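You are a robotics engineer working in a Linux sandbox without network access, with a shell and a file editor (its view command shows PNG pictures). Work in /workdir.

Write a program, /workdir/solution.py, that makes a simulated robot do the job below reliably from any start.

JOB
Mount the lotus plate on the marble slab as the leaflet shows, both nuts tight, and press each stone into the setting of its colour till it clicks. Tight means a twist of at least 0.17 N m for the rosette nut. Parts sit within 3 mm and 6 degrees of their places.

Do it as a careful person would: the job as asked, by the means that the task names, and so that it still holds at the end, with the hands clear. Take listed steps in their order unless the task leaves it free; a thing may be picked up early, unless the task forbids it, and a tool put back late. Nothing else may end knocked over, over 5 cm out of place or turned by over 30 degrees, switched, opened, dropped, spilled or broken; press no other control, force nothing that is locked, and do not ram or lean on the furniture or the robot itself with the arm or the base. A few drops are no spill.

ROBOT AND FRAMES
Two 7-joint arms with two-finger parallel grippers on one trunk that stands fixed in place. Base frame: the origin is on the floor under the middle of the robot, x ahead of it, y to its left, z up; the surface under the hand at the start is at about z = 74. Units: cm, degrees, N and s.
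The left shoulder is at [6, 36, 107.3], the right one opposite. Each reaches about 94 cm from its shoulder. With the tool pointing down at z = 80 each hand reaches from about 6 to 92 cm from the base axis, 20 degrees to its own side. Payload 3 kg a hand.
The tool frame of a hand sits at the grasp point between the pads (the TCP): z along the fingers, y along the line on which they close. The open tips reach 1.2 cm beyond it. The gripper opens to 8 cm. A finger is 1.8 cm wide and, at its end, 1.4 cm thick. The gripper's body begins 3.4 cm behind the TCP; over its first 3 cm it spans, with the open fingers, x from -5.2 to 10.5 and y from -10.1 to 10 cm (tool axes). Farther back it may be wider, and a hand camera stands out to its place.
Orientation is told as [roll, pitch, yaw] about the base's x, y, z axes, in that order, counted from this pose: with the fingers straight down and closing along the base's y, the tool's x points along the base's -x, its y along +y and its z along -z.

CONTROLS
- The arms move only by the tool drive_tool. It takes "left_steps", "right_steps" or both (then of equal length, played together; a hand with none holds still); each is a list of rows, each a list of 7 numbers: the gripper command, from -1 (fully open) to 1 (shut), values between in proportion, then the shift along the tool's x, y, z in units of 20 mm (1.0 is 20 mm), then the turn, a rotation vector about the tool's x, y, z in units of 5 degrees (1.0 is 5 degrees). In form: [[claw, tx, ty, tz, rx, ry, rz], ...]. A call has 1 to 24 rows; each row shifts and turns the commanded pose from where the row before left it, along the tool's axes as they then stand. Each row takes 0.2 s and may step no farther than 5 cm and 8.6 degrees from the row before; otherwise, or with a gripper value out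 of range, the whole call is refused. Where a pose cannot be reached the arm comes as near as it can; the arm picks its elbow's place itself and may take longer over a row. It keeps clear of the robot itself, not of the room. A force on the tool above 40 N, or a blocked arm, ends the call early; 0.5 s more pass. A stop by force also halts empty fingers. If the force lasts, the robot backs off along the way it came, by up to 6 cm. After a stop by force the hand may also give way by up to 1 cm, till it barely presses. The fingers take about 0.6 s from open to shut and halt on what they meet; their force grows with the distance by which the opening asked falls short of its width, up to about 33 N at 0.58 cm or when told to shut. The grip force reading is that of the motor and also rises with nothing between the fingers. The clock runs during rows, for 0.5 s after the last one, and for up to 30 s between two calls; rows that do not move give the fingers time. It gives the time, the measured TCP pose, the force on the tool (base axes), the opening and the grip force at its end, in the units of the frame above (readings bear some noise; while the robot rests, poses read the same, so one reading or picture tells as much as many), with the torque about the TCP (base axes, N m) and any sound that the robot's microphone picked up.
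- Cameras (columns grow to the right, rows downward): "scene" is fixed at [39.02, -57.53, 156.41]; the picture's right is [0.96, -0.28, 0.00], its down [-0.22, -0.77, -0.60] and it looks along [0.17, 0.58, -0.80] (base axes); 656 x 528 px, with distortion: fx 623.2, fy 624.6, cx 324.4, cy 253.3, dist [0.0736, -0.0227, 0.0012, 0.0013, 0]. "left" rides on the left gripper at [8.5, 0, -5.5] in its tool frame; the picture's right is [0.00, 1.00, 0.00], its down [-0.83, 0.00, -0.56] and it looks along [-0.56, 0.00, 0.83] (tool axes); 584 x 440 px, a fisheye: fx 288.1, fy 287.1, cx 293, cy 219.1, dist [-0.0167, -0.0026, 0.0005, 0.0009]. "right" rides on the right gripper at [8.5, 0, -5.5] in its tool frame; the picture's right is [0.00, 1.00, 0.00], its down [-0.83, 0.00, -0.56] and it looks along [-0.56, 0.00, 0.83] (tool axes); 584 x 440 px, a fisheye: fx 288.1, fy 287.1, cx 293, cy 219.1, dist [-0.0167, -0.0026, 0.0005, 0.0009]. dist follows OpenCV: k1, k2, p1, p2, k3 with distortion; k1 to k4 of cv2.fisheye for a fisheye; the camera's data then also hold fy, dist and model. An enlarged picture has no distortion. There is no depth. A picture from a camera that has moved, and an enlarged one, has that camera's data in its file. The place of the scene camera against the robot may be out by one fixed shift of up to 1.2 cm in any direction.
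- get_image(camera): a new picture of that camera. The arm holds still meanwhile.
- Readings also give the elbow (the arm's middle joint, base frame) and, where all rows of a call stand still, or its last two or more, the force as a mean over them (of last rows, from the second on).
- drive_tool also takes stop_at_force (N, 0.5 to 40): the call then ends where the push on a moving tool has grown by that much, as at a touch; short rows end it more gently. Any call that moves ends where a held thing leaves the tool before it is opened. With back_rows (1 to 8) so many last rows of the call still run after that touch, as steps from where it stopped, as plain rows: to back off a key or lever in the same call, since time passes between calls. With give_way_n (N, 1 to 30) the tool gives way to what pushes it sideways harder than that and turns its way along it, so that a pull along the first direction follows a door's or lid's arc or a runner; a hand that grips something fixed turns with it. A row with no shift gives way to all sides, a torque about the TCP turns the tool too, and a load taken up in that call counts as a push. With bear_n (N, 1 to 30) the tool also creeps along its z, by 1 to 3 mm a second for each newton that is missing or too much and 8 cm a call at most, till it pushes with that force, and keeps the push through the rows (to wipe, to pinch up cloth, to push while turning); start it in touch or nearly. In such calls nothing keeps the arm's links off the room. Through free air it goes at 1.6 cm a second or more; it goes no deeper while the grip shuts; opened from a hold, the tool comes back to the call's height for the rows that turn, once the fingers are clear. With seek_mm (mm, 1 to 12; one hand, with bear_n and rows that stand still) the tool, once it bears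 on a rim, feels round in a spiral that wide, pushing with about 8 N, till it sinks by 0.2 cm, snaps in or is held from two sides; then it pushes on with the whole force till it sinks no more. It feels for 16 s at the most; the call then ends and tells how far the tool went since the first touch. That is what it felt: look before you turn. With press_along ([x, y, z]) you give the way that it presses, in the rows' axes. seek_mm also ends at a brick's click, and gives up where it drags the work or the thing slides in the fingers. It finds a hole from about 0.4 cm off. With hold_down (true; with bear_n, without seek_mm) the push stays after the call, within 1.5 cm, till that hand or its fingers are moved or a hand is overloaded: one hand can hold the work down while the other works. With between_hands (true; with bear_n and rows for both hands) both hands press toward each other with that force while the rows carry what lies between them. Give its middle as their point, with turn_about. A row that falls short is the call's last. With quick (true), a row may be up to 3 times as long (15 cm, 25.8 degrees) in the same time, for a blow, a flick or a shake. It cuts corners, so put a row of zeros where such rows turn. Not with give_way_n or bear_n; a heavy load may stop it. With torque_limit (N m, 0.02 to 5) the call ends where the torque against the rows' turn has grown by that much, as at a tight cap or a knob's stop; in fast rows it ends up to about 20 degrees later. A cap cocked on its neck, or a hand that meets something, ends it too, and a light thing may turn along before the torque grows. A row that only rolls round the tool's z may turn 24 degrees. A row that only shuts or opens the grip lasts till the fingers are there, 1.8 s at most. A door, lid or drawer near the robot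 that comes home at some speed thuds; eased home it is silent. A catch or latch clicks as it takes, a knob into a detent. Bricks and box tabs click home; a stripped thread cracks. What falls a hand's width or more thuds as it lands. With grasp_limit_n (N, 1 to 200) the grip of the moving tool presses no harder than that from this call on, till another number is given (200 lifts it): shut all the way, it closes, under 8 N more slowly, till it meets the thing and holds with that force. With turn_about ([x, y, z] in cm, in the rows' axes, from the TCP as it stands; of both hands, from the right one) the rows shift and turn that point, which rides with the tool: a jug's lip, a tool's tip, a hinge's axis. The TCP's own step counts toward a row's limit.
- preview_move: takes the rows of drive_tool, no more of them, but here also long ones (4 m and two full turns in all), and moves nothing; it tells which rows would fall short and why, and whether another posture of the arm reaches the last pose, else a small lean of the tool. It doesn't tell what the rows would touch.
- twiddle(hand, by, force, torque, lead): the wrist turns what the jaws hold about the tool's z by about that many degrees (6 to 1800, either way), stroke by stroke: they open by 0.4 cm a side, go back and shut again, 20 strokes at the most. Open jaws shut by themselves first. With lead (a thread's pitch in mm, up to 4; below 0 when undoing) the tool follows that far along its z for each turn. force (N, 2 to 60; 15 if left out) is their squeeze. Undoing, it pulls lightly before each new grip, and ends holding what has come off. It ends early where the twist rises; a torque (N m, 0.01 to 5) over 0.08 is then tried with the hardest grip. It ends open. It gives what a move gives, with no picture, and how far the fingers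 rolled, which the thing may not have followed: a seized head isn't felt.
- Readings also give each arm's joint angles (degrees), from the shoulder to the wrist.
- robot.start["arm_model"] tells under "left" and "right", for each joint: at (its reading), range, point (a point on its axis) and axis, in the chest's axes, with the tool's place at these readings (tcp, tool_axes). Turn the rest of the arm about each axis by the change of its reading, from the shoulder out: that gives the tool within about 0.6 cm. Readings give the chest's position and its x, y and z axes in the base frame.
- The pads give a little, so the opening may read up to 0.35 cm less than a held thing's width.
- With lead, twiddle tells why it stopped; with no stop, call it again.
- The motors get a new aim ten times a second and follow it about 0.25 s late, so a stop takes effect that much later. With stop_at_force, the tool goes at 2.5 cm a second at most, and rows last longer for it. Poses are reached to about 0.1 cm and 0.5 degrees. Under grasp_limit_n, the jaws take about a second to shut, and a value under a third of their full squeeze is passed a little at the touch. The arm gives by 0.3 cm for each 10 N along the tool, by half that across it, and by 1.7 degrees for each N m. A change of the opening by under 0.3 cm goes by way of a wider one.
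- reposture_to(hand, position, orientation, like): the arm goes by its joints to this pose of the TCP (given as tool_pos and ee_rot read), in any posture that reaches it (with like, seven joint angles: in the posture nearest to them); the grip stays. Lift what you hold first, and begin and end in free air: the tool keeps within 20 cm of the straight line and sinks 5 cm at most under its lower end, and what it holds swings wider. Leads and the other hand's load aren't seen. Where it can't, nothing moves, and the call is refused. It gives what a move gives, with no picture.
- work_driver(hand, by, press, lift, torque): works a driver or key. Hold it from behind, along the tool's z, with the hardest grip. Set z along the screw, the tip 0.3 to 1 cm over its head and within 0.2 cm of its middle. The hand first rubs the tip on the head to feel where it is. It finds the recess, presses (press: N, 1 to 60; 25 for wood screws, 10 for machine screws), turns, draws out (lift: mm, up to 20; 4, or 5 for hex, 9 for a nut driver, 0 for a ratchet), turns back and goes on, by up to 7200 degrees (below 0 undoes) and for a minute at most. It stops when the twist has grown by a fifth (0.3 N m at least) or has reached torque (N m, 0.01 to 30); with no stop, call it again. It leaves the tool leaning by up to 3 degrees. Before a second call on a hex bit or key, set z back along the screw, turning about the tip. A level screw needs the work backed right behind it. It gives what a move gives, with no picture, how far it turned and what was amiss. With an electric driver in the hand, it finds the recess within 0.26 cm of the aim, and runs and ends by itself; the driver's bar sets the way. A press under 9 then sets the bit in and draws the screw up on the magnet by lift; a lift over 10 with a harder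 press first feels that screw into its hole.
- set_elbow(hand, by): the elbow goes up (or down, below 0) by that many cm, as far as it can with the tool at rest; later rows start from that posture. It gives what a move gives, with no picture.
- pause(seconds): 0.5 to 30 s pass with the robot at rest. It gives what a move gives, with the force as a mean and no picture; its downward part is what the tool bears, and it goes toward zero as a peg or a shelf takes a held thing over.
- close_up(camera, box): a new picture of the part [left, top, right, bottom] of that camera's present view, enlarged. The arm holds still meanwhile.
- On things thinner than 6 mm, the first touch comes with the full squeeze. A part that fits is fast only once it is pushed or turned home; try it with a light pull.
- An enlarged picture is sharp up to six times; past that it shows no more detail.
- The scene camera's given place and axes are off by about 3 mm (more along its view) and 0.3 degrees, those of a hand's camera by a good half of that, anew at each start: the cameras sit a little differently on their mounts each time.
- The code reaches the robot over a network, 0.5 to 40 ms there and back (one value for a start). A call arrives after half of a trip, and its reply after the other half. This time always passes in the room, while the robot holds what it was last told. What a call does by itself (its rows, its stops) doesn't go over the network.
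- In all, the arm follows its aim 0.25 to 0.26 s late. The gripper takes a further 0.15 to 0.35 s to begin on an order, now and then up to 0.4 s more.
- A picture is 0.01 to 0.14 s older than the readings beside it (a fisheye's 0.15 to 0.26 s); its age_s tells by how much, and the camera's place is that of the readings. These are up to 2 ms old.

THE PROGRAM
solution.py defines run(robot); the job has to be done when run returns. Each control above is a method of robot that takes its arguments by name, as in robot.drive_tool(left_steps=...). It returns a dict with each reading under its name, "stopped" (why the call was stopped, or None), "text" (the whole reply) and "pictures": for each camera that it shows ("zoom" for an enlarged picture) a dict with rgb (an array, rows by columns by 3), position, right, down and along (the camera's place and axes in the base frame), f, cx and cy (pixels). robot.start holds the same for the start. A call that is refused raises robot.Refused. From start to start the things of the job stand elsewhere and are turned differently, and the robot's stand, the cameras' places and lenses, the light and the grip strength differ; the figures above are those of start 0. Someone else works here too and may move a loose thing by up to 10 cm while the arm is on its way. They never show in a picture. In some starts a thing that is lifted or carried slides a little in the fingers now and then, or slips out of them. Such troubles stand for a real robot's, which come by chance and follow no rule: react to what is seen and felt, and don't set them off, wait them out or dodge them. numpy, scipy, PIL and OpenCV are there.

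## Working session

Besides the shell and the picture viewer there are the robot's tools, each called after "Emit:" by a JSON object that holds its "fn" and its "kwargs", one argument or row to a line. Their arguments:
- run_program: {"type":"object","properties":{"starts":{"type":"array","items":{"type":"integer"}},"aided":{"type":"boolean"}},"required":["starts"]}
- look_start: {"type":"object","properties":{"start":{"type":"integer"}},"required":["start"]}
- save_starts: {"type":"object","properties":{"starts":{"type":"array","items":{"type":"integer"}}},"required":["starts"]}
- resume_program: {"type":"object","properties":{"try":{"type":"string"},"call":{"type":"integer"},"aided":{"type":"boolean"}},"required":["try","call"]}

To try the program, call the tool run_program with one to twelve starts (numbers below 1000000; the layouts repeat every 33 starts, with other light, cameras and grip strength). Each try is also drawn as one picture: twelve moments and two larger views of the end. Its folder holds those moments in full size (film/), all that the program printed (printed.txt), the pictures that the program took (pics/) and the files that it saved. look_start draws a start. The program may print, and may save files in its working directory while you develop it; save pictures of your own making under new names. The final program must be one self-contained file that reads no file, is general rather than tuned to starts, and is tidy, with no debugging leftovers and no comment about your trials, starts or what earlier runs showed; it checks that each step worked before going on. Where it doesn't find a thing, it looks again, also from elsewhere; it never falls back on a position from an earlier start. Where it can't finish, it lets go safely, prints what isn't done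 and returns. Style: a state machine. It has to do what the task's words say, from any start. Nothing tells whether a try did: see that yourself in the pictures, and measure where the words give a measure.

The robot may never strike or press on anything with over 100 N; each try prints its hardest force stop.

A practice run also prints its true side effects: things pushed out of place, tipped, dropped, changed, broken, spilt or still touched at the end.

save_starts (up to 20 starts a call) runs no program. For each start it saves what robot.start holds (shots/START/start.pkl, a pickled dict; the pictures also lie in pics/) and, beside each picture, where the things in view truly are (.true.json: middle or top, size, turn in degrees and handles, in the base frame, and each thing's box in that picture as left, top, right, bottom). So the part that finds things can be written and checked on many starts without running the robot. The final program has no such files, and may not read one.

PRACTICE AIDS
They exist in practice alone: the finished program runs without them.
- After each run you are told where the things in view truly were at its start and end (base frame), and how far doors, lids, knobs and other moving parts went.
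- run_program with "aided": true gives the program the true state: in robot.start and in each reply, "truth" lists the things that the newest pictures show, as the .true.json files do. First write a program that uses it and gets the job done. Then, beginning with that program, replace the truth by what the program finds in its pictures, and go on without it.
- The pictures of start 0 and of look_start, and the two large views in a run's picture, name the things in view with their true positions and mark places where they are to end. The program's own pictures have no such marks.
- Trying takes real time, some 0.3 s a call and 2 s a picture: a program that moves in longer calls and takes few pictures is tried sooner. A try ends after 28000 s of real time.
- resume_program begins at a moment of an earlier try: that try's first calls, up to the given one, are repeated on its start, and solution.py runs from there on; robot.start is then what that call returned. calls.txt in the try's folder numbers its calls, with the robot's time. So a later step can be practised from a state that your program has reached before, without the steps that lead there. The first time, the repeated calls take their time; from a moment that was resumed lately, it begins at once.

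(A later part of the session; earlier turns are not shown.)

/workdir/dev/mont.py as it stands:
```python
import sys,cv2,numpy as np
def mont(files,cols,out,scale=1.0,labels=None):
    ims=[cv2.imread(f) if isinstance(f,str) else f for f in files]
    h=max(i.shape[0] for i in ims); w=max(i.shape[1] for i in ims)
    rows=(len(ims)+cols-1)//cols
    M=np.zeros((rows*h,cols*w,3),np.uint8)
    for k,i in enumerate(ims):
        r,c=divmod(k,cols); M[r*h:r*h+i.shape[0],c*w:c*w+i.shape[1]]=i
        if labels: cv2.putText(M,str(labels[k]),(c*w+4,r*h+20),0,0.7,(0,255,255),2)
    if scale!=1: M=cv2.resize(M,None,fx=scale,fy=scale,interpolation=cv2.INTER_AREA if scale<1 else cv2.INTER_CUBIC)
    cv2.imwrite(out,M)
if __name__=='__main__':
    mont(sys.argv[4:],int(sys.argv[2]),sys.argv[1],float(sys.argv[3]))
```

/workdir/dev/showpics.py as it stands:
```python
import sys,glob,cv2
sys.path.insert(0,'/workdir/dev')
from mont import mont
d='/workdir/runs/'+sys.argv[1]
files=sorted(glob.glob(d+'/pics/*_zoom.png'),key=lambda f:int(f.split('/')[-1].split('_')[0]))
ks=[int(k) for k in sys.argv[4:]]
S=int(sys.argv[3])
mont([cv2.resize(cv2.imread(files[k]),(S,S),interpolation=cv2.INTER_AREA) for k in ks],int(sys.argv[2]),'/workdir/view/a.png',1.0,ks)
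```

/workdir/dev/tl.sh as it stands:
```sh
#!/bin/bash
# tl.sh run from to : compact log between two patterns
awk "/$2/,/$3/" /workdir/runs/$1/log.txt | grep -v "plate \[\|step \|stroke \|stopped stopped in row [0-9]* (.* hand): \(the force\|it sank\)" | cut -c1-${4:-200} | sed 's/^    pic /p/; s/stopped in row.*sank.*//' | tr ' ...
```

Emit:
{"fn": "run_program", "kwargs": {
  "starts": [34,68,40,43,47,81,83,51,53,54],
  "aided": true
}}

```text
start 34: the program ran to its end; ended at 992 s after 857 calls; force stops 0; side effects: none; picture: runs/030_start34/film.png
truly, at the start (base frame, cm): marble slab middle [54.7, -1.0, 77.0], turned -94.0 degrees; lotus plate middle [70.5, 22.8, 76.0], turned 0.0 degrees; rosette nut middle [49.3, 17.0, 74.9], turned -122.0 degrees; rosette nut middle [72.6, -12.4, 76.1], turned 42.0 degrees; white stone middle [54.9, -26.6, 76.0], turned -70.0 degrees; purple stone middle [75.7, -6.0, 76.0], turned -52.0 degrees; orange stone middle [82.4, -20.2, 76.0], turned 156.0 degrees; teal stone middle [45.0, -17.1, 74.8], turned -122.0 degrees; pink stone middle [69.9, -3.6, 76.0], turned -134.0 degrees; green stone middle [76.7, -27.3, 76.0], turned -142.0 degrees; black stone middle [73.5, 7.3, 76.0], turned -76.0 degrees; red stone middle [59.0, -27.3, 76.5], turned -46.0 degrees; blue stone middle [77.3, -23.6, 76.0], turned -167.0 degrees; yellow stone middle [69.6, -7.5, 76.0], turned 146.0 degrees; grey work board middle [67.0, 0.0, 74.6], turned -90.0 degrees; plaque leaflet middle [95.2, -0.5, 87.3], turned -91.0 degrees
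truly, at the end (base frame, cm): marble slab middle [54.7, -0.9, 77.0], turned -94.0 degrees; lotus plate middle [56.5, -1.0, 78.2], turned -95.0 degrees; rosette nut middle [55.4, 7.9, 78.7], turned 94.0 degrees; rosette nut middle [54.1, -9.7, 78.7], turned -141.0 degrees; white stone middle [50.4, -0.5, 78.7], turned -75.0 degrees; purple stone middle [51.4, -3.7, 78.7], turned -7.0 degrees; orange stone middle [51.9, 2.5, 78.7], turned 162.0 degrees; teal stone middle [62.3, -1.4, 78.7], turned -87.0 degrees; pink stone middle [58.1, 2.0, 78.7], turned -140.0 degrees; green stone middle [59.2, -1.2, 78.7], turned -117.0 degrees; black stone middle [55.1, 3.6, 78.7], turned -41.0 degrees; red stone middle [54.8, -0.8, 79.2], turned -51.0 degrees; blue stone middle [57.6, -4.2, 78.7], turned 106.0 degrees; yellow stone middle [54.4, -5.2, 78.7], turned 149.0 degrees; blue work t-shirt middle [64.9, 44.1, 79.0]; folded blue t-shirt middle [69.6, -48.6, 76.9], turned -89.0 degrees
cpu 120; pick: it is no longer where it was | A nut holds a twist of 0.33 N m. | A nut holds a twist of 0.34 N m. | The plate is mounted, both nuts are tight and all stones are set. | VERDICT stones OK [[-8.8, 0.0, 1.3], [8.8, 0.1, 1.3]] clicks 10

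start 68: the program ran to its end; ended at 1003 s after 803 calls; force stops 0; side effects: none; picture: runs/030_start68/film.png
truly, at the start (base frame, cm): marble slab middle [65.7, -12.8, 77.0], turned 4.0 degrees; lotus plate middle [80.5, 22.7, 76.0], turned 0.0 degrees; rosette nut middle [56.4, 14.2, 74.9], turned 123.0 degrees; rosette nut middle [56.7, 7.3, 74.9], turned -99.0 degrees; white stone middle [90.6, -24.0, 76.0], turned 100.0 degrees; purple stone middle [90.5, -16.6, 76.0], turned -91.0 degrees; orange stone middle [85.6, -28.5, 76.0], turned 159.0 degrees; teal stone middle [70.7, -28.3, 76.0], turned -152.0 degrees; pink stone middle [59.4, 1.2, 74.8], turned 114.0 degrees; green stone middle [79.1, -27.8, 76.0], turned 49.0 degrees; black stone middle [61.7, 10.9, 76.0], turned -131.0 degrees; red stone middle [84.2, -14.3, 76.5], turned -169.0 degrees; blue stone middle [58.3, -28.5, 74.8], turned -111.0 degrees; yellow stone middle [91.9, -13.3, 76.0], turned -72.0 degrees; folded blue t-shirt middle [79.5, -48.6, 76.9], turned -90.0 degrees; grey work board middle [77.0, 0.0, 74.6], turned -90.0 degrees
truly, at the end (base frame, cm): marble slab middle [65.7, -12.8, 77.0], turned 3.0 degrees; lotus plate middle [65.5, -11.1, 78.2], turned 3.0 degrees; rosette nut middle [74.5, -12.3, 78.7], turned -75.0 degrees; rosette nut middle [56.9, -13.4, 78.7], turned 17.0 degrees; white stone middle [65.8, -17.2, 78.7], turned 84.0 degrees; purple stone middle [68.9, -15.7, 78.7], turned -49.0 degrees; orange stone middle [62.7, -16.1, 78.7], turned 112.0 degrees; teal stone middle [65.1, -5.2, 78.7], turned -178.0 degrees; pink stone middle [62.3, -9.9, 78.7], turned -13.0 degrees; green stone middle [65.3, -8.4, 78.7], turned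 52.0 degrees; black stone middle [61.2, -13.1, 78.7], turned -128.0 degrees; red stone middle [65.6, -12.8, 79.2], turned -166.0 degrees; blue stone middle [68.5, -9.5, 78.7], turned -128.0 degrees; yellow stone middle [70.0, -12.5, 78.7], turned -61.0 degrees
cpu 128; A nut holds a twist of 0.30 N m. | A nut holds a twist of 0.34 N m. | set down yellow | The plate is mounted, both nuts are tight and all stones are set. | VERDICT stones OK [[8.8, -0.0, 1.3], [-8.8, -0.1, 1.3]] clicks 10

start 40: the program ran to its end; ended at 1158 s after 961 calls; force stops 0; side effects: none; picture: runs/030_start40/film.png
truly, at the start (base frame, cm): marble slab middle [56.7, -8.4, 77.0], turned 0.0 degrees; lotus plate middle [70.5, 12.8, 76.0], turned 0.0 degrees; rosette nut middle [77.3, 0.4, 76.1], turned -29.0 degrees; rosette nut middle [53.9, 18.7, 76.1], turned -55.0 degrees; white stone middle [84.9, -18.0, 74.8], turned -92.0 degrees; purple stone middle [67.8, -33.3, 76.0], turned 128.0 degrees; orange stone middle [74.1, -38.8, 76.0], turned -143.0 degrees; teal stone middle [54.7, 5.0, 76.0], turned 102.0 degrees; pink stone middle [80.1, -18.0, 76.0], turned 92.0 degrees; green stone middle [52.6, -35.2, 76.0], turned -169.0 degrees; black stone middle [47.6, -33.8, 74.8], turned 101.0 degrees; red stone middle [57.9, -25.5, 76.5], turned 151.0 degrees; blue stone middle [81.8, -31.5, 76.0], turned -105.0 degrees; yellow stone middle [65.3, -26.6, 76.0], turned 91.0 degrees; grey work board middle [67.0, -10.0, 74.6], turned -90.0 degrees; blue work t-shirt middle [64.9, 34.1, 79.0]
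truly, at the end (base frame, cm): marble slab middle [56.6, -8.3, 77.0], turned 0.0 degrees; lotus plate middle [56.5, -6.5, 78.2], turned 0.0 degrees; rosette nut middle [65.4, -8.3, 78.7], turned 157.0 degrees; rosette nut middle [47.8, -8.3, 78.7], turned -56.0 degrees; white stone middle [56.6, -12.7, 78.7], turned -63.0 degrees; purple stone middle [59.7, -11.4, 78.7], turned 28.0 degrees; orange stone middle [53.5, -11.4, 78.7], turned -72.0 degrees; teal stone middle [56.5, -0.7, 78.7], turned 102.0 degrees; pink stone middle [53.4, -5.2, 78.7], turned 98.0 degrees; green stone middle [56.5, -3.9, 78.7], turned -119.0 degrees; black stone middle [52.2, -8.3, 78.7], turned 101.0 degrees; red stone middle [56.6, -8.3, 79.2], turned 150.0 degrees; blue stone middle [59.7, -5.2, 78.7], turned -15.0 degrees; yellow stone middle [61.0, -8.3, 78.7], turned 90.0 degrees; blue work t-shirt middle [64.9, 34.1, 79.0]
cpu 199; set down nut | A nut holds a twist of 0.26 N m. | A nut holds a twist of 0.27 N m. | set down white | set down white | pick: it slipped as it was lifted | press_stone: the left hand was stopped on its way: stopped in row 10 ( | The plate is mounted, both nuts are tight and all stones are set. | VERDICT stones OK [[8.8, -0.1, 1.3], [-8.8, 0.1, 1.3]] clicks 10

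start 43: the program ran to its end; ended at 1126 s after 884 calls; force stops 0; side effects: none; picture: runs/030_start43/film.png
truly, at the start (base frame, cm): marble slab middle [66.0, 0.0, 77.0], turned -90.0 degrees; lotus plate middle [70.5, 22.8, 76.0], turned 0.0 degrees; rosette nut middle [47.7, 8.2, 74.9], turned -105.0 degrees; rosette nut middle [49.7, -9.4, 74.9], turned -81.0 degrees; white stone middle [53.1, -17.6, 76.0], turned 45.0 degrees; purple stone middle [60.3, -22.3, 76.0], turned 90.0 degrees; orange stone middle [53.4, -24.7, 76.0], turned -178.0 degrees; teal stone middle [84.3, 6.2, 74.8], turned -97.0 degrees; pink stone middle [58.1, -27.3, 76.0], turned 99.0 degrees; green stone middle [44.8, -12.4, 74.8], turned 141.0 degrees; black stone middle [48.4, -3.7, 74.8], turned -40.0 degrees; red stone middle [76.4, -28.0, 76.5], turned 137.0 degrees; blue stone middle [56.6, -21.2, 76.0], turned 46.0 degrees; yellow stone middle [79.9, 1.3, 76.0], turned -120.0 degrees; folded blue t-shirt middle [69.6, -48.6, 76.9], turned -89.0 degrees; folded blue t-shirt middle [70.9, -48.3, 74.9], turned -91.0 degrees
truly, at the end (base frame, cm): marble slab middle [66.0, 0.0, 77.0], turned -90.0 degrees; lotus plate middle [67.8, -0.1, 78.2], turned -90.0 degrees; rosette nut middle [66.0, 8.8, 78.7], turned 72.0 degrees; rosette nut middle [66.0, -8.8, 78.7], turned 34.0 degrees; white stone middle [61.6, -0.1, 78.7], turned 45.0 degrees; purple stone middle [62.9, -3.2, 78.7], turned 19.0 degrees; orange stone middle [62.9, 3.0, 78.7], turned -88.0 degrees; teal stone middle [73.6, -0.2, 78.7], turned 161.0 degrees; pink stone middle [69.2, 3.0, 78.7], turned 59.0 degrees; green stone middle [70.4, -0.2, 78.7], turned 143.0 degrees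; black stone middle [66.1, 4.3, 78.7], turned -41.0 degrees; red stone middle [66.0, -0.1, 79.2], turned 137.0 degrees; blue stone middle [69.1, -3.3, 78.7], turned 135.0 degrees; yellow stone middle [66.0, -4.5, 78.7], turned -140.0 degrees; blue work t-shirt middle [64.9, 44.1, 79.0]; folded blue t-shirt middle [69.6, -48.6, 76.9], turned -89.0 degrees
cpu 175; A nut holds a twist of 0.39 N m. | A nut holds a twist of 0.25 N m. | set down teal | pick: the fingers met something on their way down | set down teal | pick: it is no longer where it was | The plate is mounted, both nuts are tight and all stones are set. | VERDICT stones OK [[-8.8, -0.0, 1.3], [8.8, 0.0, 1.3]] clicks 10

start 47: the program ran to its end; ended at 1402 s after 1368 calls; force stops 0; side effects: none; picture: runs/030_start47/film.png
truly, at the start (base frame, cm): marble slab middle [66.0, 0.0, 77.0], turned -90.0 degrees; lotus plate middle [70.5, 22.8, 76.0], turned 0.0 degrees; rosette nut middle [51.9, 3.8, 76.1], turned 174.0 degrees; rosette nut middle [80.0, 10.9, 76.1], turned 78.0 degrees; white stone middle [81.4, -28.1, 76.0], turned 84.0 degrees; purple stone middle [80.4, -16.8, 76.0], turned 136.0 degrees; orange stone middle [46.1, -3.3, 74.8], turned 167.0 degrees; teal stone middle [45.9, 5.7, 74.8], turned 149.0 degrees; pink stone middle [53.8, -19.3, 76.0], turned 121.0 degrees; green stone middle [65.3, -17.0, 76.0], turned -111.0 degrees; black stone middle [82.9, -8.6, 76.0], turned 45.0 degrees; red stone middle [82.6, 5.8, 76.5], turned 2.0 degrees; blue stone middle [81.5, -3.3, 76.0], turned -83.0 degrees; yellow stone middle [81.8, -24.7, 76.0], turned -178.0 degrees; grey work board middle [67.0, 0.0, 74.6], turned -90.0 degrees; blue work t-shirt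 middle [64.9, 44.1, 79.0]
truly, at the end (base frame, cm): marble slab middle [66.1, 0.1, 77.0], turned -90.0 degrees; lotus plate middle [67.9, 0.1, 78.2], turned -91.0 degrees; rosette nut middle [66.2, 8.9, 78.7], turned -19.0 degrees; rosette nut middle [66.0, -8.7, 78.7], turned 136.0 degrees; white stone middle [61.8, 0.2, 78.7], turned 63.0 degrees; purple stone middle [63.0, -2.9, 78.7], turned 147.0 degrees; orange stone middle [63.1, 3.3, 78.7], turned -126.0 degrees; teal stone middle [73.8, 0.0, 78.7], turned 148.0 degrees; pink stone middle [69.3, 3.2, 78.7], turned 40.0 degrees; green stone middle [70.6, 0.1, 78.7], turned -122.0 degrees; black stone middle [66.2, 4.5, 78.7], turned 45.0 degrees; red stone middle [66.2, 0.1, 79.2], turned 1.0 degrees; blue stone middle [69.2, -3.0, 78.7], turned -64.0 degrees; yellow stone middle [66.1, -4.3, 78.7], turned -178.0 degrees; blue work t-shirt middle [64.9, 44.1, 79.0]; folded blue t-shirt middle [69.6, -48.6, 76.9], turned -89.0 degrees
cpu 146; A nut holds a twist of 0.23 N m. | A nut holds a twist of 0.22 N m. | pick: it is no longer where it was | The plate is mounted, both nuts are tight and all stones are set. | VERDICT stones OK [[-8.8, 0.1, 1.3], [8.8, -0.1, 1.3]] clicks 10

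start 81: the program ran to its end; ended at 1212 s after 1042 calls; force stops 1, the hardest at 40 N; side effects: none; picture: runs/030_start81/film.png
truly, at the start (base frame, cm): marble slab middle [71.0, -5.0, 77.0], turned -90.0 degrees; lotus plate middle [78.6, 18.2, 76.0], turned 177.0 degrees; rosette nut middle [51.4, 21.2, 74.9], turned 171.0 degrees; rosette nut middle [51.8, 10.6, 74.9], turned 177.0 degrees; white stone middle [78.7, -25.8, 76.0], turned -91.0 degrees; purple stone middle [84.8, -15.6, 76.0], turned 22.0 degrees; orange stone middle [52.5, -30.9, 74.8], turned -15.0 degrees; teal stone middle [84.2, -33.2, 76.0], turned 134.0 degrees; pink stone middle [56.3, -12.1, 76.0], turned 65.0 degrees; green stone middle [57.8, -2.9, 76.0], turned 74.0 degrees; black stone middle [79.6, -33.8, 76.0], turned -64.0 degrees; red stone middle [87.0, -24.7, 76.5], turned 81.0 degrees; blue stone middle [54.3, -18.0, 74.8], turned -29.0 degrees; yellow stone middle [73.6, -20.5, 76.0], turned -80.0 degrees; blue work t-shirt middle [69.9, 39.0, 79.0]
truly, at the end (base frame, cm): marble slab middle [71.0, -4.9, 77.0], turned -90.0 degrees; lotus plate middle [72.8, -4.9, 78.2], turned -90.0 degrees; rosette nut middle [71.0, -13.7, 78.7], turned -24.0 degrees; rosette nut middle [71.0, 3.9, 78.7], turned -133.0 degrees; white stone middle [66.7, -4.9, 78.7], turned -132.0 degrees; purple stone middle [67.9, -8.0, 78.7], turned -39.0 degrees; orange stone middle [68.0, -1.8, 78.7], turned 33.0 degrees; teal stone middle [78.7, -5.0, 78.7], turned 101.0 degrees; pink stone middle [74.2, -1.8, 78.7], turned 4.0 degrees; green stone middle [75.5, -5.0, 78.7], turned 74.0 degrees; black stone middle [71.1, -0.5, 78.7], turned -69.0 degrees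; red stone middle [71.1, -4.9, 79.2], turned 82.0 degrees; blue stone middle [74.2, -8.1, 78.7], turned 20.0 degrees; yellow stone middle [71.0, -9.3, 78.7], turned -90.0 degrees; blue work t-shirt middle [69.9, 39.0, 79.0]
cpu 166; start_nut: the left hand was stopped on its way: stopped in row 10 (le | set down nut | set down nut | A nut holds a twist of 0.35 N m. | A nut holds a twist of 0.34 N m. | press_stone: the black stone did not click into its setting | press_stone: the black stone did not click into its setting | set down black | The plate is mounted, both nuts are tight and all stones are set. | VERDICT stones OK [[8.8, 0.0, 1.3], [-8.8, -0.0, 1.3]] clicks 10

start 83: the program ran to its end; ended at 1955 s after 1660 calls; force stops 2, the hardest at 60 N; side effects: none; picture: runs/030_start83/film.png
truly, at the start (base frame, cm): marble slab middle [60.9, -0.6, 77.0], turned -80.0 degrees; lotus plate middle [70.5, 22.8, 76.0], turned 0.0 degrees; rosette nut middle [47.6, 27.1, 74.9], turned 128.0 degrees; rosette nut middle [49.6, 18.7, 75.4], turned 105.0 degrees; white stone middle [77.7, -25.1, 76.0], turned 99.0 degrees; purple stone middle [53.5, -22.7, 76.0], turned 86.0 degrees; orange stone middle [44.9, -10.1, 74.8], turned -119.0 degrees; teal stone middle [84.5, -1.4, 74.8], turned -90.0 degrees; pink stone middle [81.6, -16.0, 76.0], turned -129.0 degrees; green stone middle [59.1, -27.1, 76.0], turned 9.0 degrees; black stone middle [66.6, -23.8, 76.0], turned -142.0 degrees; red stone middle [61.4, -20.6, 76.5], turned 78.0 degrees; blue stone middle [49.0, -25.4, 74.8], turned -128.0 degrees; yellow stone middle [75.7, -10.3, 76.0], turned 67.0 degrees; grey work board middle [67.0, 0.0, 74.6], turned -90.0 degrees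; plaque leaflet middle [96.0, 8.0, 87.3], turned -89.0 degrees
truly, at the end (base frame, cm): marble slab middle [60.9, -0.6, 77.0], turned -80.0 degrees; lotus plate middle [62.7, -0.2, 78.2], turned -80.0 degrees; rosette nut middle [62.4, -9.3, 78.7], turned 97.0 degrees; rosette nut middle [59.4, 8.1, 78.7], turned -52.0 degrees; white stone middle [56.7, -1.3, 78.7], turned 118.0 degrees; purple stone middle [58.5, -4.1, 78.7], turned 6.0 degrees; orange stone middle [57.4, 2.0, 78.7], turned -60.0 degrees; teal stone middle [68.5, 0.8, 78.7], turned -57.0 degrees; pink stone middle [63.5, 3.1, 78.7], turned -180.0 degrees; green stone middle [65.3, 0.2, 78.7], turned 29.0 degrees; black stone middle [60.3, 3.8, 78.7], turned -173.0 degrees; red stone middle [48.1, 22.3, 75.3], turned -106.0 degrees; blue stone middle [64.6, -3.1, 78.7], turned -69.0 degrees; yellow stone middle [61.7, -4.9, 78.7], turned 66.0 degrees; blue work t-shirt middle [64.9, 44.1, 79.0]; folded blue t-shirt middle [69.6, -48.6, 76.9], turned -89.0 degrees
cpu 423; set down nut | A nut holds a twist of 0.39 N m. | A nut holds a twist of 0.38 N m. | press_stone: the right hand was stopped on its way: stopped in row 9 ( | press_stone: it slipped out on the way | search: it was not found | set down teal | set down teal | press_stone: the hand was stopped | press_stone: the hand was stopped | set down black | Not done: red | VERDICT [('red', [-24.74, -8.72, -3.89])] [[8.8, -0.0, 1.3], [-8.8, 0.0, 1.3]] clicks 9

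start 51: the program ran to its end; ended at 929 s after 821 calls; force stops 0; side effects: none; picture: runs/030_start51/film.png
truly, at the start (base frame, cm): marble slab middle [66.0, 0.0, 77.0], turned -90.0 degrees; lotus plate middle [70.5, 22.8, 76.0], turned 0.0 degrees; rosette nut middle [47.0, 16.4, 74.9], turned 167.0 degrees; rosette nut middle [48.8, 11.7, 74.9], turned -54.0 degrees; white stone middle [48.1, -2.2, 74.8], turned 124.0 degrees; purple stone middle [54.0, -19.9, 76.0], turned -78.0 degrees; orange stone middle [69.0, -28.6, 76.0], turned 42.0 degrees; teal stone middle [75.1, -26.0, 76.0], turned -10.0 degrees; pink stone middle [66.1, -23.9, 76.0], turned -94.0 degrees; green stone middle [64.6, -14.6, 76.0], turned -82.0 degrees; black stone middle [53.3, -12.8, 76.0], turned 38.0 degrees; red stone middle [46.2, -19.8, 75.4], turned -72.0 degrees; blue stone middle [71.4, -14.0, 76.0], turned -6.0 degrees; yellow stone middle [82.0, -16.0, 76.0], turned -30.0 degrees; folded blue t-shirt middle [69.6, -48.6, 76.9], turned -89.0 degrees; grey work board middle [67.0, 0.0, 74.6], turned -90.0 degrees
truly, at the end (base frame, cm): marble slab middle [66.0, 0.1, 77.0], turned -90.0 degrees; lotus plate middle [67.9, 0.0, 78.2], turned -90.0 degrees; rosette nut middle [66.1, 8.9, 78.7], turned -36.0 degrees; rosette nut middle [66.0, -8.7, 78.7], turned 149.0 degrees; white stone middle [61.7, 0.1, 78.7], turned 124.0 degrees; purple stone middle [63.0, -3.0, 78.7], turned 2.0 degrees; orange stone middle [63.0, 3.2, 78.7], turned -30.0 degrees; teal stone middle [73.7, 0.0, 78.7], turned -50.0 degrees; pink stone middle [69.3, 3.1, 78.7], turned -14.0 degrees; green stone middle [70.5, 0.0, 78.7], turned -102.0 degrees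; black stone middle [66.2, 4.5, 78.7], turned 38.0 degrees; red stone middle [66.1, 0.1, 79.2], turned -74.0 degrees; blue stone middle [69.2, -3.1, 78.7], turned -67.0 degrees; yellow stone middle [66.1, -4.3, 78.7], turned 1.0 degrees; blue work t-shirt middle [64.9, 44.1, 79.0]; folded blue t-shirt middle [69.6, -48.6, 76.9], turned -89.0 degrees
cpu 124; A nut holds a twist of 0.26 N m. | pick: it is no longer where it was | A nut holds a twist of 0.28 N m. | The plate is mounted, both nuts are tight and all stones are set. | VERDICT stones OK [[-8.8, 0.1, 1.3], [8.8, 0.0, 1.3]] clicks 10

start 53: the program ran to its end; ended at 997 s after 808 calls; force stops 0; side effects: none; picture: runs/030_start53/film.png
truly, at the start (base frame, cm): marble slab middle [73.2, -0.5, 77.0], turned -100.0 degrees; lotus plate middle [70.5, 22.8, 76.0], turned 0.0 degrees; rosette nut middle [52.3, 27.8, 76.1], turned -95.0 degrees; rosette nut middle [46.1, 10.8, 74.9], turned 154.0 degrees; white stone middle [45.8, -7.6, 74.8], turned -169.0 degrees; purple stone middle [52.2, -17.6, 76.0], turned 4.0 degrees; orange stone middle [58.7, -13.1, 76.0], turned -50.0 degrees; teal stone middle [52.5, -0.4, 76.0], turned -52.0 degrees; pink stone middle [49.1, -9.6, 74.8], turned 80.0 degrees; green stone middle [57.1, -4.3, 76.0], turned 118.0 degrees; black stone middle [47.9, -23.4, 74.8], turned -45.0 degrees; red stone middle [55.3, -8.5, 76.5], turned -19.0 degrees; blue stone middle [65.5, -25.5, 76.0], turned -65.0 degrees; yellow stone middle [54.2, -26.2, 76.0], turned -70.0 degrees; folded blue t-shirt middle [69.5, -48.6, 76.9], turned -90.0 degrees; folded blue t-shirt middle [70.9, -48.4, 74.9], turned -91.0 degrees
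truly, at the end (base frame, cm): marble slab middle [73.2, -0.5, 77.0], turned -100.0 degrees; lotus plate middle [75.0, -0.7, 78.2], turned -100.0 degrees; rosette nut middle [71.6, -9.2, 78.7], turned -27.0 degrees; rosette nut middle [74.8, 8.2, 78.7], turned 13.0 degrees; white stone middle [69.0, 0.4, 78.7], turned -169.0 degrees; purple stone middle [69.7, -2.9, 78.7], turned 74.0 degrees; orange stone middle [70.8, 3.2, 78.7], turned -21.0 degrees; teal stone middle [80.8, -1.8, 78.7], turned -153.0 degrees; pink stone middle [76.9, 2.1, 78.7], turned 30.0 degrees; green stone middle [77.6, -1.2, 78.7], turned 119.0 degrees; black stone middle [74.1, 3.9, 78.7], turned -85.0 degrees; red stone middle [73.3, -0.4, 79.2], turned 100.0 degrees; blue stone middle [75.8, -4.0, 78.7], turned -146.0 degrees; yellow stone middle [72.5, -4.7, 78.7], turned -31.0 degrees; blue work t-shirt middle [64.9, 44.0, 79.0]; folded blue t-shirt middle [69.5, -48.6, 76.9], turned -90.0 degrees
cpu 153; A nut holds a twist of 0.34 N m. | A nut holds a twist of 0.39 N m. | The plate is mounted, both nuts are tight and all stones are set. | VERDICT stones OK [[8.8, -0.0, 1.3], [-8.8, 0.0, 1.3]] clicks 10

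start 54: the program ran to its end; ended at 1264 s after 1191 calls; force stops 0; side effects: none; picture: runs/030_start54/film.png
truly, at the start (base frame, cm): marble slab middle [66.0, -5.0, 77.0], turned -90.0 degrees; lotus plate middle [70.5, 17.8, 76.0], turned 0.0 degrees; rosette nut middle [56.1, 22.6, 76.1], turned 131.0 degrees; rosette nut middle [45.6, 5.6, 74.9], turned -98.0 degrees; white stone middle [73.9, -28.2, 76.0], turned 19.0 degrees; purple stone middle [81.9, -5.5, 76.0], turned -157.0 degrees; orange stone middle [57.3, -20.3, 76.0], turned -53.0 degrees; teal stone middle [79.4, -12.1, 76.0], turned 143.0 degrees; pink stone middle [81.9, -30.9, 76.0], turned -98.0 degrees; green stone middle [45.8, -8.2, 74.8], turned -80.0 degrees; black stone middle [53.0, -24.1, 76.0], turned 15.0 degrees; red stone middle [49.3, -8.9, 75.3], turned 82.0 degrees; blue stone middle [48.5, -33.7, 74.8], turned -23.0 degrees; yellow stone middle [81.6, -20.2, 76.0], turned -29.0 degrees; blue work t-shirt middle [64.9, 39.1, 79.0]; grey work board middle [67.0, -5.0, 74.6], turned -90.0 degrees
truly, at the end (base frame, cm): marble slab middle [66.1, -5.0, 77.0], turned -90.0 degrees; lotus plate middle [67.9, -5.0, 78.2], turned -91.0 degrees; rosette nut middle [66.1, -13.8, 78.7], turned -176.0 degrees; rosette nut middle [66.1, 3.8, 78.7], turned 81.0 degrees; white stone middle [61.8, -5.0, 78.7], turned 9.0 degrees; purple stone middle [63.0, -8.1, 78.7], turned 132.0 degrees; orange stone middle [63.1, -1.9, 78.7], turned -143.0 degrees; teal stone middle [73.8, -5.1, 78.7], turned 143.0 degrees; pink stone middle [69.3, -1.9, 78.7], turned -19.0 degrees; green stone middle [70.6, -5.1, 78.7], turned -74.0 degrees; black stone middle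 [66.2, -0.6, 78.7], turned 26.0 degrees; red stone middle [66.2, -5.0, 79.2], turned -71.0 degrees; blue stone middle [69.2, -8.2, 78.7], turned 36.0 degrees; yellow stone middle [66.1, -9.4, 78.7], turned -10.0 degrees; blue work t-shirt middle [64.9, 39.1, 79.0]
cpu 142; A nut holds a twist of 0.24 N m. | A nut holds a twist of 0.23 N m. | set down red | press_stone: the right hand was stopped on its way: stopped in row 12  | The plate is mounted, both nuts are tight and all stones are set. | VERDICT stones OK [[8.8, -0.0, 1.3], [-8.8, 0.0, 1.3]] clicks 10
```

```bash
cd /workdir; dev/tl.sh 030_start83 'locate_part ..red' 'locate_part ..teal' 420 7000
```

```text
>locate_part l t=572;p62;p63;>plan_pick r t=583; plan ('red', [61.38, -20.61, 76.53], 0) press_stone right 2.6 [-0. 0. -0.] [0. 0. 1.43] 1.0 [('red stone', [61.4, -20.6, 76.5], 0)];>pick r t=583;p64;>press_stone r t=599; stopped stopped in row 9 (right hand): the held thing left the tool; the commanded pose is now the measured one;press_stone: the right hand was stopped on its way: stopped in row 9 (right hand): the held thing left the tool; the commanded pose is now the measured one;>recover r t=602;>locate_part r t=603;>search r t=603;p65;p66;p67;p68;p69;p70;p71;p72;p73;p74; parts [('black', 81.0, 21.0, 3, 1.0), ('teal', 84.0, -1.0, 92, 3.5), ('pink', 82.0, -16.0, 4, 2.0), ('yellow', 76.0, -10.0, 7, 2.9), ('white', 78.0, -25.0, 10, 2.4), ('black', 67.0, -24.0, 1, 1.4), ('purple', 53.0, -23.0, 6, 2.2), ('orange', 45.0, -10.0, 0, 2.9), ('blue', 49.0, -25.0, 2, 2.1), ('green', 59.0, -27.0, 6, 2.5), ('red', 61.0, -17.0, 1, 2.6), ('yellow', 82.0, -2.0, 120, 0.7)] blobs [[67.0, -23.0], [67;>locate_part r t=610;p75;p76;>plan_pick r t=621; plan ('red', [61.11, -17.09, 76.53], 0) press_stone right 2.6 [-0. 0. -0.]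 [0. 0. 1.43] 1.0 [('red stone', [61.2, -17.1, 76.5], 0)];>pick r t=621;p77;>press_stone r t=638;press_stone: it slipped out on the way;>recover r t=640;>locate_part r t=642;>search r t=642;p78;p79;p80;p81;p82;p83;p84;p85;p86;p87; parts [('black', 81.0, 21.0, 3, 1.0), ('teal', 84.0, -1.0, 92, 3.5), ('pink', 82.0, -16.0, 4, 2.0), ('yellow', 76.0, -10.0, 7, 2.9), ('white', 78.0, -25.0, 10, 2.4), ('black', 67.0, -24.0, 1, 1.4), ('purple', 53.0, -23.0, 6, 2.2), ('orange', 45.0, -10.0, 0, 2.9), ('blue', 49.0, -25.0, 2, 2.1), ('green', 59.0, -27.0, 6, 2.5), ('yellow', 82.0, -2.0, 120, 0.7)] blobs [[64.0, -1.0], [67.0, 2.0], [67.0, -1.0], [63.0, ;>locate_part r t=649;p88;p89;>locate_part r t=670;p90;p91;>locate_part r t=681;p92;p93;>locate_part r t=687;p94;p95;>locate_part l t=702;p96;p97;>locate_part l t=714;>search l t=714;p98;p99;p100;p101;p102;p103;p104;p105;p106;p107;p108;p109;p110;p111;p112;p113;p114;p115;p116;p117;p118;p119;p120;p121;p122;p123;p124;p125;p126;p127; parts [('pink', 82.0, -16.0, 4, 2.0), ('white', 78.0, -25.0, 10, 2.4), ('purple', 53.0, -23.0, 6, 2.2), ('orange', 45.0, -10.0, 0, 2.9), ('blue', 49.0, -25.0, 2, 2.1), ('green', 59.0, -27.0, 6, 2.5), ('yellow', 76.0, -10.0, 0, 3.4), ('black', 67.0, -24.0, 0, 2.4), ('teal', 84.0, -1.0, 90, 3.3)] blobs [[68.0, -1.0], [67.0, 2.0], [67.0, -1.0], [67.0, 2.0], [62.0, 1.0], [69.0, 32.0], [66.0, 32.0], [66.0, -32.0], [68;>locate_part r t=752;p128;p129;>locate_part r t=786;>search r t=786;p130;p131;p132;p133;p134;p135;p136;p137;p138;p139;p140;p141;p142;p143;p144;p145;p146;p147;p148;p149;p150;p151;p152;p153;p154;p155;p156;p157;p158;p159; parts [('pink', 82.0, -16.0, 4, 2.0), ('white', 78.0, -25.0, 10, 2.4), ('purple', 53.0, -23.0, 6, 2.2), ('orange', 45.0, -10.0, 0, 2.9), ('blue', 49.0, -25.0, 2, 2.1), ('green', 59.0, -27.0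, 6, 2.5), ('yellow', 76.0, -10.0, 0, 3.4), ('black', 67.0, -24.0, 0, 2.4), ('teal', 84.0, -1.0, 90, 3.2), ('black', 75.0, 32.0, 4, 0.8), ('black', 76.0, 32.0, 7, 0.5), ('black', 79.0, 32.0, 13, 0.6)] blobs [[64.0, -1.0], [67.0;>locate_part r t=821;p160;p161;>locate_part r t=862;p162;p163;>locate_part r t=872;p164;p165;>locate_part r t=880;p166;p167;>locate_part r t=890;p168;p169;>locate_part r t=898;p170;p171;>locate_part r t=906;p172;p173;>locate_part r t=916;p174;p175;>locate_part r t=927;p176;p177;>locate_part l t=942;p178;p179;>locate_part l t=948;p180;p181;>locate_part l t=957;p182;p183;>locate_part l t=966;p184;p185;>locate_part l t=975;p186;p187;>locate_part l t=982;p188;p189;>locate_part l t=990;p190;p191;>locate_part r t=1006;>search r t=1006;p192;p193;p194;p195;p196;p197;p198;p199;p200;p201;p202;p203;p204;p205;p206;p207;p208;p209;p210;p211;p212;p213;p214;p215;p216;p217;p218;p219;p220;p221; parts [('yellow', 76.0, -10.0, 0, 3.4), ('teal', 84.0, -1.0, 90, 3.5), ('orange', 45.0, -10.0, 0, 3.3), ('green', 59.0, -27.0, 0, 3.2), ('white', 78.0, -25.0, 0, 3.0), ('black', 67.0, -24.0, 0, 2.3), ('purple', 53.0, -23.0, 0, 2.9), ('blue', 49.0, -25.0, 0, 2.9), ('pink', 82.0, -16.0, 0, 3.0)] blobs [[62.0, 2.0], [53.0, -13.0], [67.0, 2.0], [67.0, -1.0], [81.0, 25.0], [82.0, -1.0], [68.0, -33.0], [62.0, -33.0], [;>locate_part r t=1044;p222;p223;>locate_part r t=1079;p224;p225;>locate_part r t=1092;p226;p227;>locate_part r t=1100;p228;p229;>locate_part r t=1107;p230;p231;>locate_part r t=1116;p232;p233;>locate_part r t=1124;p234;p235;>locate_part r t=1132;p236;p237;>locate_part r t=1141;p238;p239;>locate_part r t=1148;p240;p241;>locate_part r t=1157;p242;p243;>locate_part r t=1164;p244;p245;>locate_part r t=1172;p246;p247;>locate_part r t=1182;p248;p249;>locate_part l t=1198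;p250;p251;>locate_part l t=1210;p252;p253;>locate_part r t=1224;p254;p255;>locate_part r t=1232;>search r t=1232;p256;p257;p258;p259;p260;p261;p262;p263;p264;p265;p266;p267;p268;p269;p270;p271;p272;p273;p274;p275;p276;p277;p278;p279;p280;p281;p282;p283;p284;p285; parts [('teal', 84.0, -1.0, 90, 3.5), ('yellow', 76.0, -10.0, 0, 3.4), ('orange', 45.0, -10.0, 0, 3.2), ('green', 59.0, -27.0, 0, 3.1), ('pink', 82.0, -16.0, 0, 2.9), ('white', 78.0, -25.0, 0, 3.0), ('blue', 49.0, -25.0, 0, 2.9), ('purple', 53.0, -23.0, 0, 2.9), ('black', 67.0, -24.0, 0, 2.3)] blobs [[61.0, -3.0], [67.0, -1.0], [67.0, 2.0], [61.0, 2.0], [67.0, -33.0], [64.0, -33.0], [76.0, -32.0], [66.0, 32.0], [;>locate_part r t=1270;p286;p287;>locate_part r t=1308;p288;p289;>locate_part r t=1319;p290;p291;>locate_part r t=1328;p292;p293;>locate_part r t=1336;p294;p295;>locate_part r t=1343;p296;p297;>locate_part r t=1352;p298;p299;>locate_part r t=1361;p300;p301;>locate_part r t=1368;p302;p303;>locate_part r t=1376;p304;p305;>locate_part r t=1384;p306;p307;>locate_part r t=1391;p308;p309;>locate_part r t=1400;p310;p311;>locate_part r t=1409;p312;p313;>locate_part r t=1417;p314;p315;>locate_part r t=1426;p316;p317;>locate_part r t=1435;p318;p319;>locate_part l t=1451;>search l t=1451;search: it was not found;>recover l t=1451;>give_up l t=1451;>locate_part l t=1451;
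```

```bash
cd /workdir && dev/tl.sh 030_start83 'locate_part ..black' 'locate_part ..white' 260 4000; echo; dev/tl.sh 030_start81 'locate_part ..black' 'locate_part ..white' 260 4000
```

```text
>locate_part l t=1595;p333;p334;>plan_pick r t=1609; plan ('black', [66.58, -23.83, 76.04], 0) press_stone right 2.8 [0. 0. 0.] [0. 0. 1.15] 1.0 [('black stone', [66.6, -23.8, 76.0], 0)];>pick r t=1609;p335;>press_stone r t=1625;p336; hold black [-0. -0. -0.01] 1.29 2.36 2.3;p337;press_stone: the hand was stopped;>recover r t=1632;>press_stone r t=1632;p338; hold black [ 0. -0. 0.] 1.25 2.28 2.26;p339;press_stone: the hand was stopped;>recover r t=1637;>set_down r t=1637;p340; hold black [0. 0. 0.01] 0.61 2.31 2.31;>locate_part r t=1646;p341;p342;>plan_pick r t=1652; plan ('black', [41.86, 2.19, 74.83], 0) press_stone right 2.8 [-20. 0. -0.] [0. 0. 1.15] 1.0 [('black stone', [41.9, 2.2, 74.8], 0)];>pick r t=1652;p343;>press_stone r t=1667;p344; hold black [ 0. 0. -0.08] 1.31 2.39 2.05;p345; heard drive_tool snap; push black [0.04 0.08 0.07] [ 1.9 0.6 -2. ] 2;>locate_part r t=1680;


>locate_part r t=829;p115;p116;>plan_pick r t=838; plan ('black', [79.58, -33.65, 76.04], 0) press_stone right 2.8 [90. 0. -0.] [0. 0. 1.15] 1.0 [('black stone', [79.6, -33.8, 76.0], 0)];>pick r t=838;p117;>press_stone r t=853;p118; hold black [0. 0. 0.29] -0.87 2.17 1.2;p119; push black [-0. -0.02 -0.61] [ 0.7 -0.9 0.6] 2; heard drive_tool snap; seek black [ 0.04 -0.04 -0.34] [-0.3 -0.1 1.2] 3;press_stone: the black stone did not click into its setting;>recover r t=866; heard drive_tool pop;>press_stone r t=867;p120; hold black [-0. 0. 0.28] -0.7 2.21 1.26;p121; heard drive_tool snap; push black [ 0.05 -0.04 -0.33] [-0.1 -4. -1.6] 3;press_stone: the black stone did not click into its setting;>recover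 r t=875; heard drive_tool pop;>set_down r t=876;p122; hold black [0. 0. 0.25] 0.29 2.2 1.36;>locate_part r t=885;p123;p124;>plan_pick r t=891; plan ('black', [51.04, 3.97, 74.83], 0) press_stone right 2.8 [79. 0. -0.] [0. 0. 1.15] 1.0 [('black stone', [51.1, 3.8, 74.8], 0)];>pick r t=891;p125;>press_stone r t=906;p126; hold black [ 0. -0. -0.1] -0.01 2.29 1.97;p127; heard drive_tool snap; push black [ 0.1 -0.06 0.03] [ 2.7 -2.2 -1.3] 3; heard drive_tool pop;> press_again ['a stone that came loose'] r t=918; heard drive_tool snap; again black [-0.05 -0.08 -0.06] 3;>locate_part r t=927;
```

```bash
cd /workdir && python dev/showpics.py 030_start83 4 330 78 88 89 96 97 128 129 337 && grep -n "stopped" runs/030_start81/log.txt | grep -v "sank\|held thing" | cut -c1-200 | head -8; grep -n "stopped" runs/030_start83/log.txt | grep -v "sank\|held thing" | cut -c1-200 | head
```

```text
52:    stopped stopped in row 8 (left hand): the force on the tool changed by as much as was asked; the commanded pose now li
78:    stopped stopped in row 9 (left hand): the force on the tool changed by as much as was asked; the commanded pose now li
89:    stopped stopped in row 10 (left hand): the force on the tool changed by as much as was asked; the commanded pose now l
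101:    stopped stopped in row 7 (left hand): the force on the tool changed by as much as was asked; the commanded pose now li
210:    stopped stopped in row 8 (right hand): the force on the tool changed by as much as was asked; the commanded pose now l
251:    stopped stopped in row 4 (right hand): the force on the tool changed by as much as was asked; the commanded pose now l
268:    stopped stopped in row 6 (right hand): the force on the tool changed by as much as was asked; the commanded pose now l
280:    stopped stopped in row 1 (right hand): the force on the tool passed its limit at 40 N (the readings are from after the
52:    stopped stopped in row 8 (left hand): the force on the tool changed by as much as was asked; the commanded pose now li
78:    stopped stopped in row 6 (left hand): the force on the tool changed by as much as was asked; the commanded pose now li
123:    stopped stopped in row 5 (left hand): the force on the tool changed by as much as was asked; the commanded pose now li
537:    stopped stopped in row 9 (right hand): the force on the tool changed by as much as was asked; the commanded pose now l
561:    stopped stopped in row 8 (left hand): the force on the tool changed by as much as was asked; the commanded pose now li
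575:    stopped stopped in row 1 (right hand): the force on the tool passed its limit at 56 N (the readings are from after the
576:press_stone: the hand was stopped
583:    stopped stopped in row 1 (right hand): the force on the tool passed its limit at 60 N (the readings are from after the
584:press_stone: the hand was stopped
589:    stopped stopped in row 10 (right hand): the force on the tool changed by as much as was asked; the commanded pose now 
```

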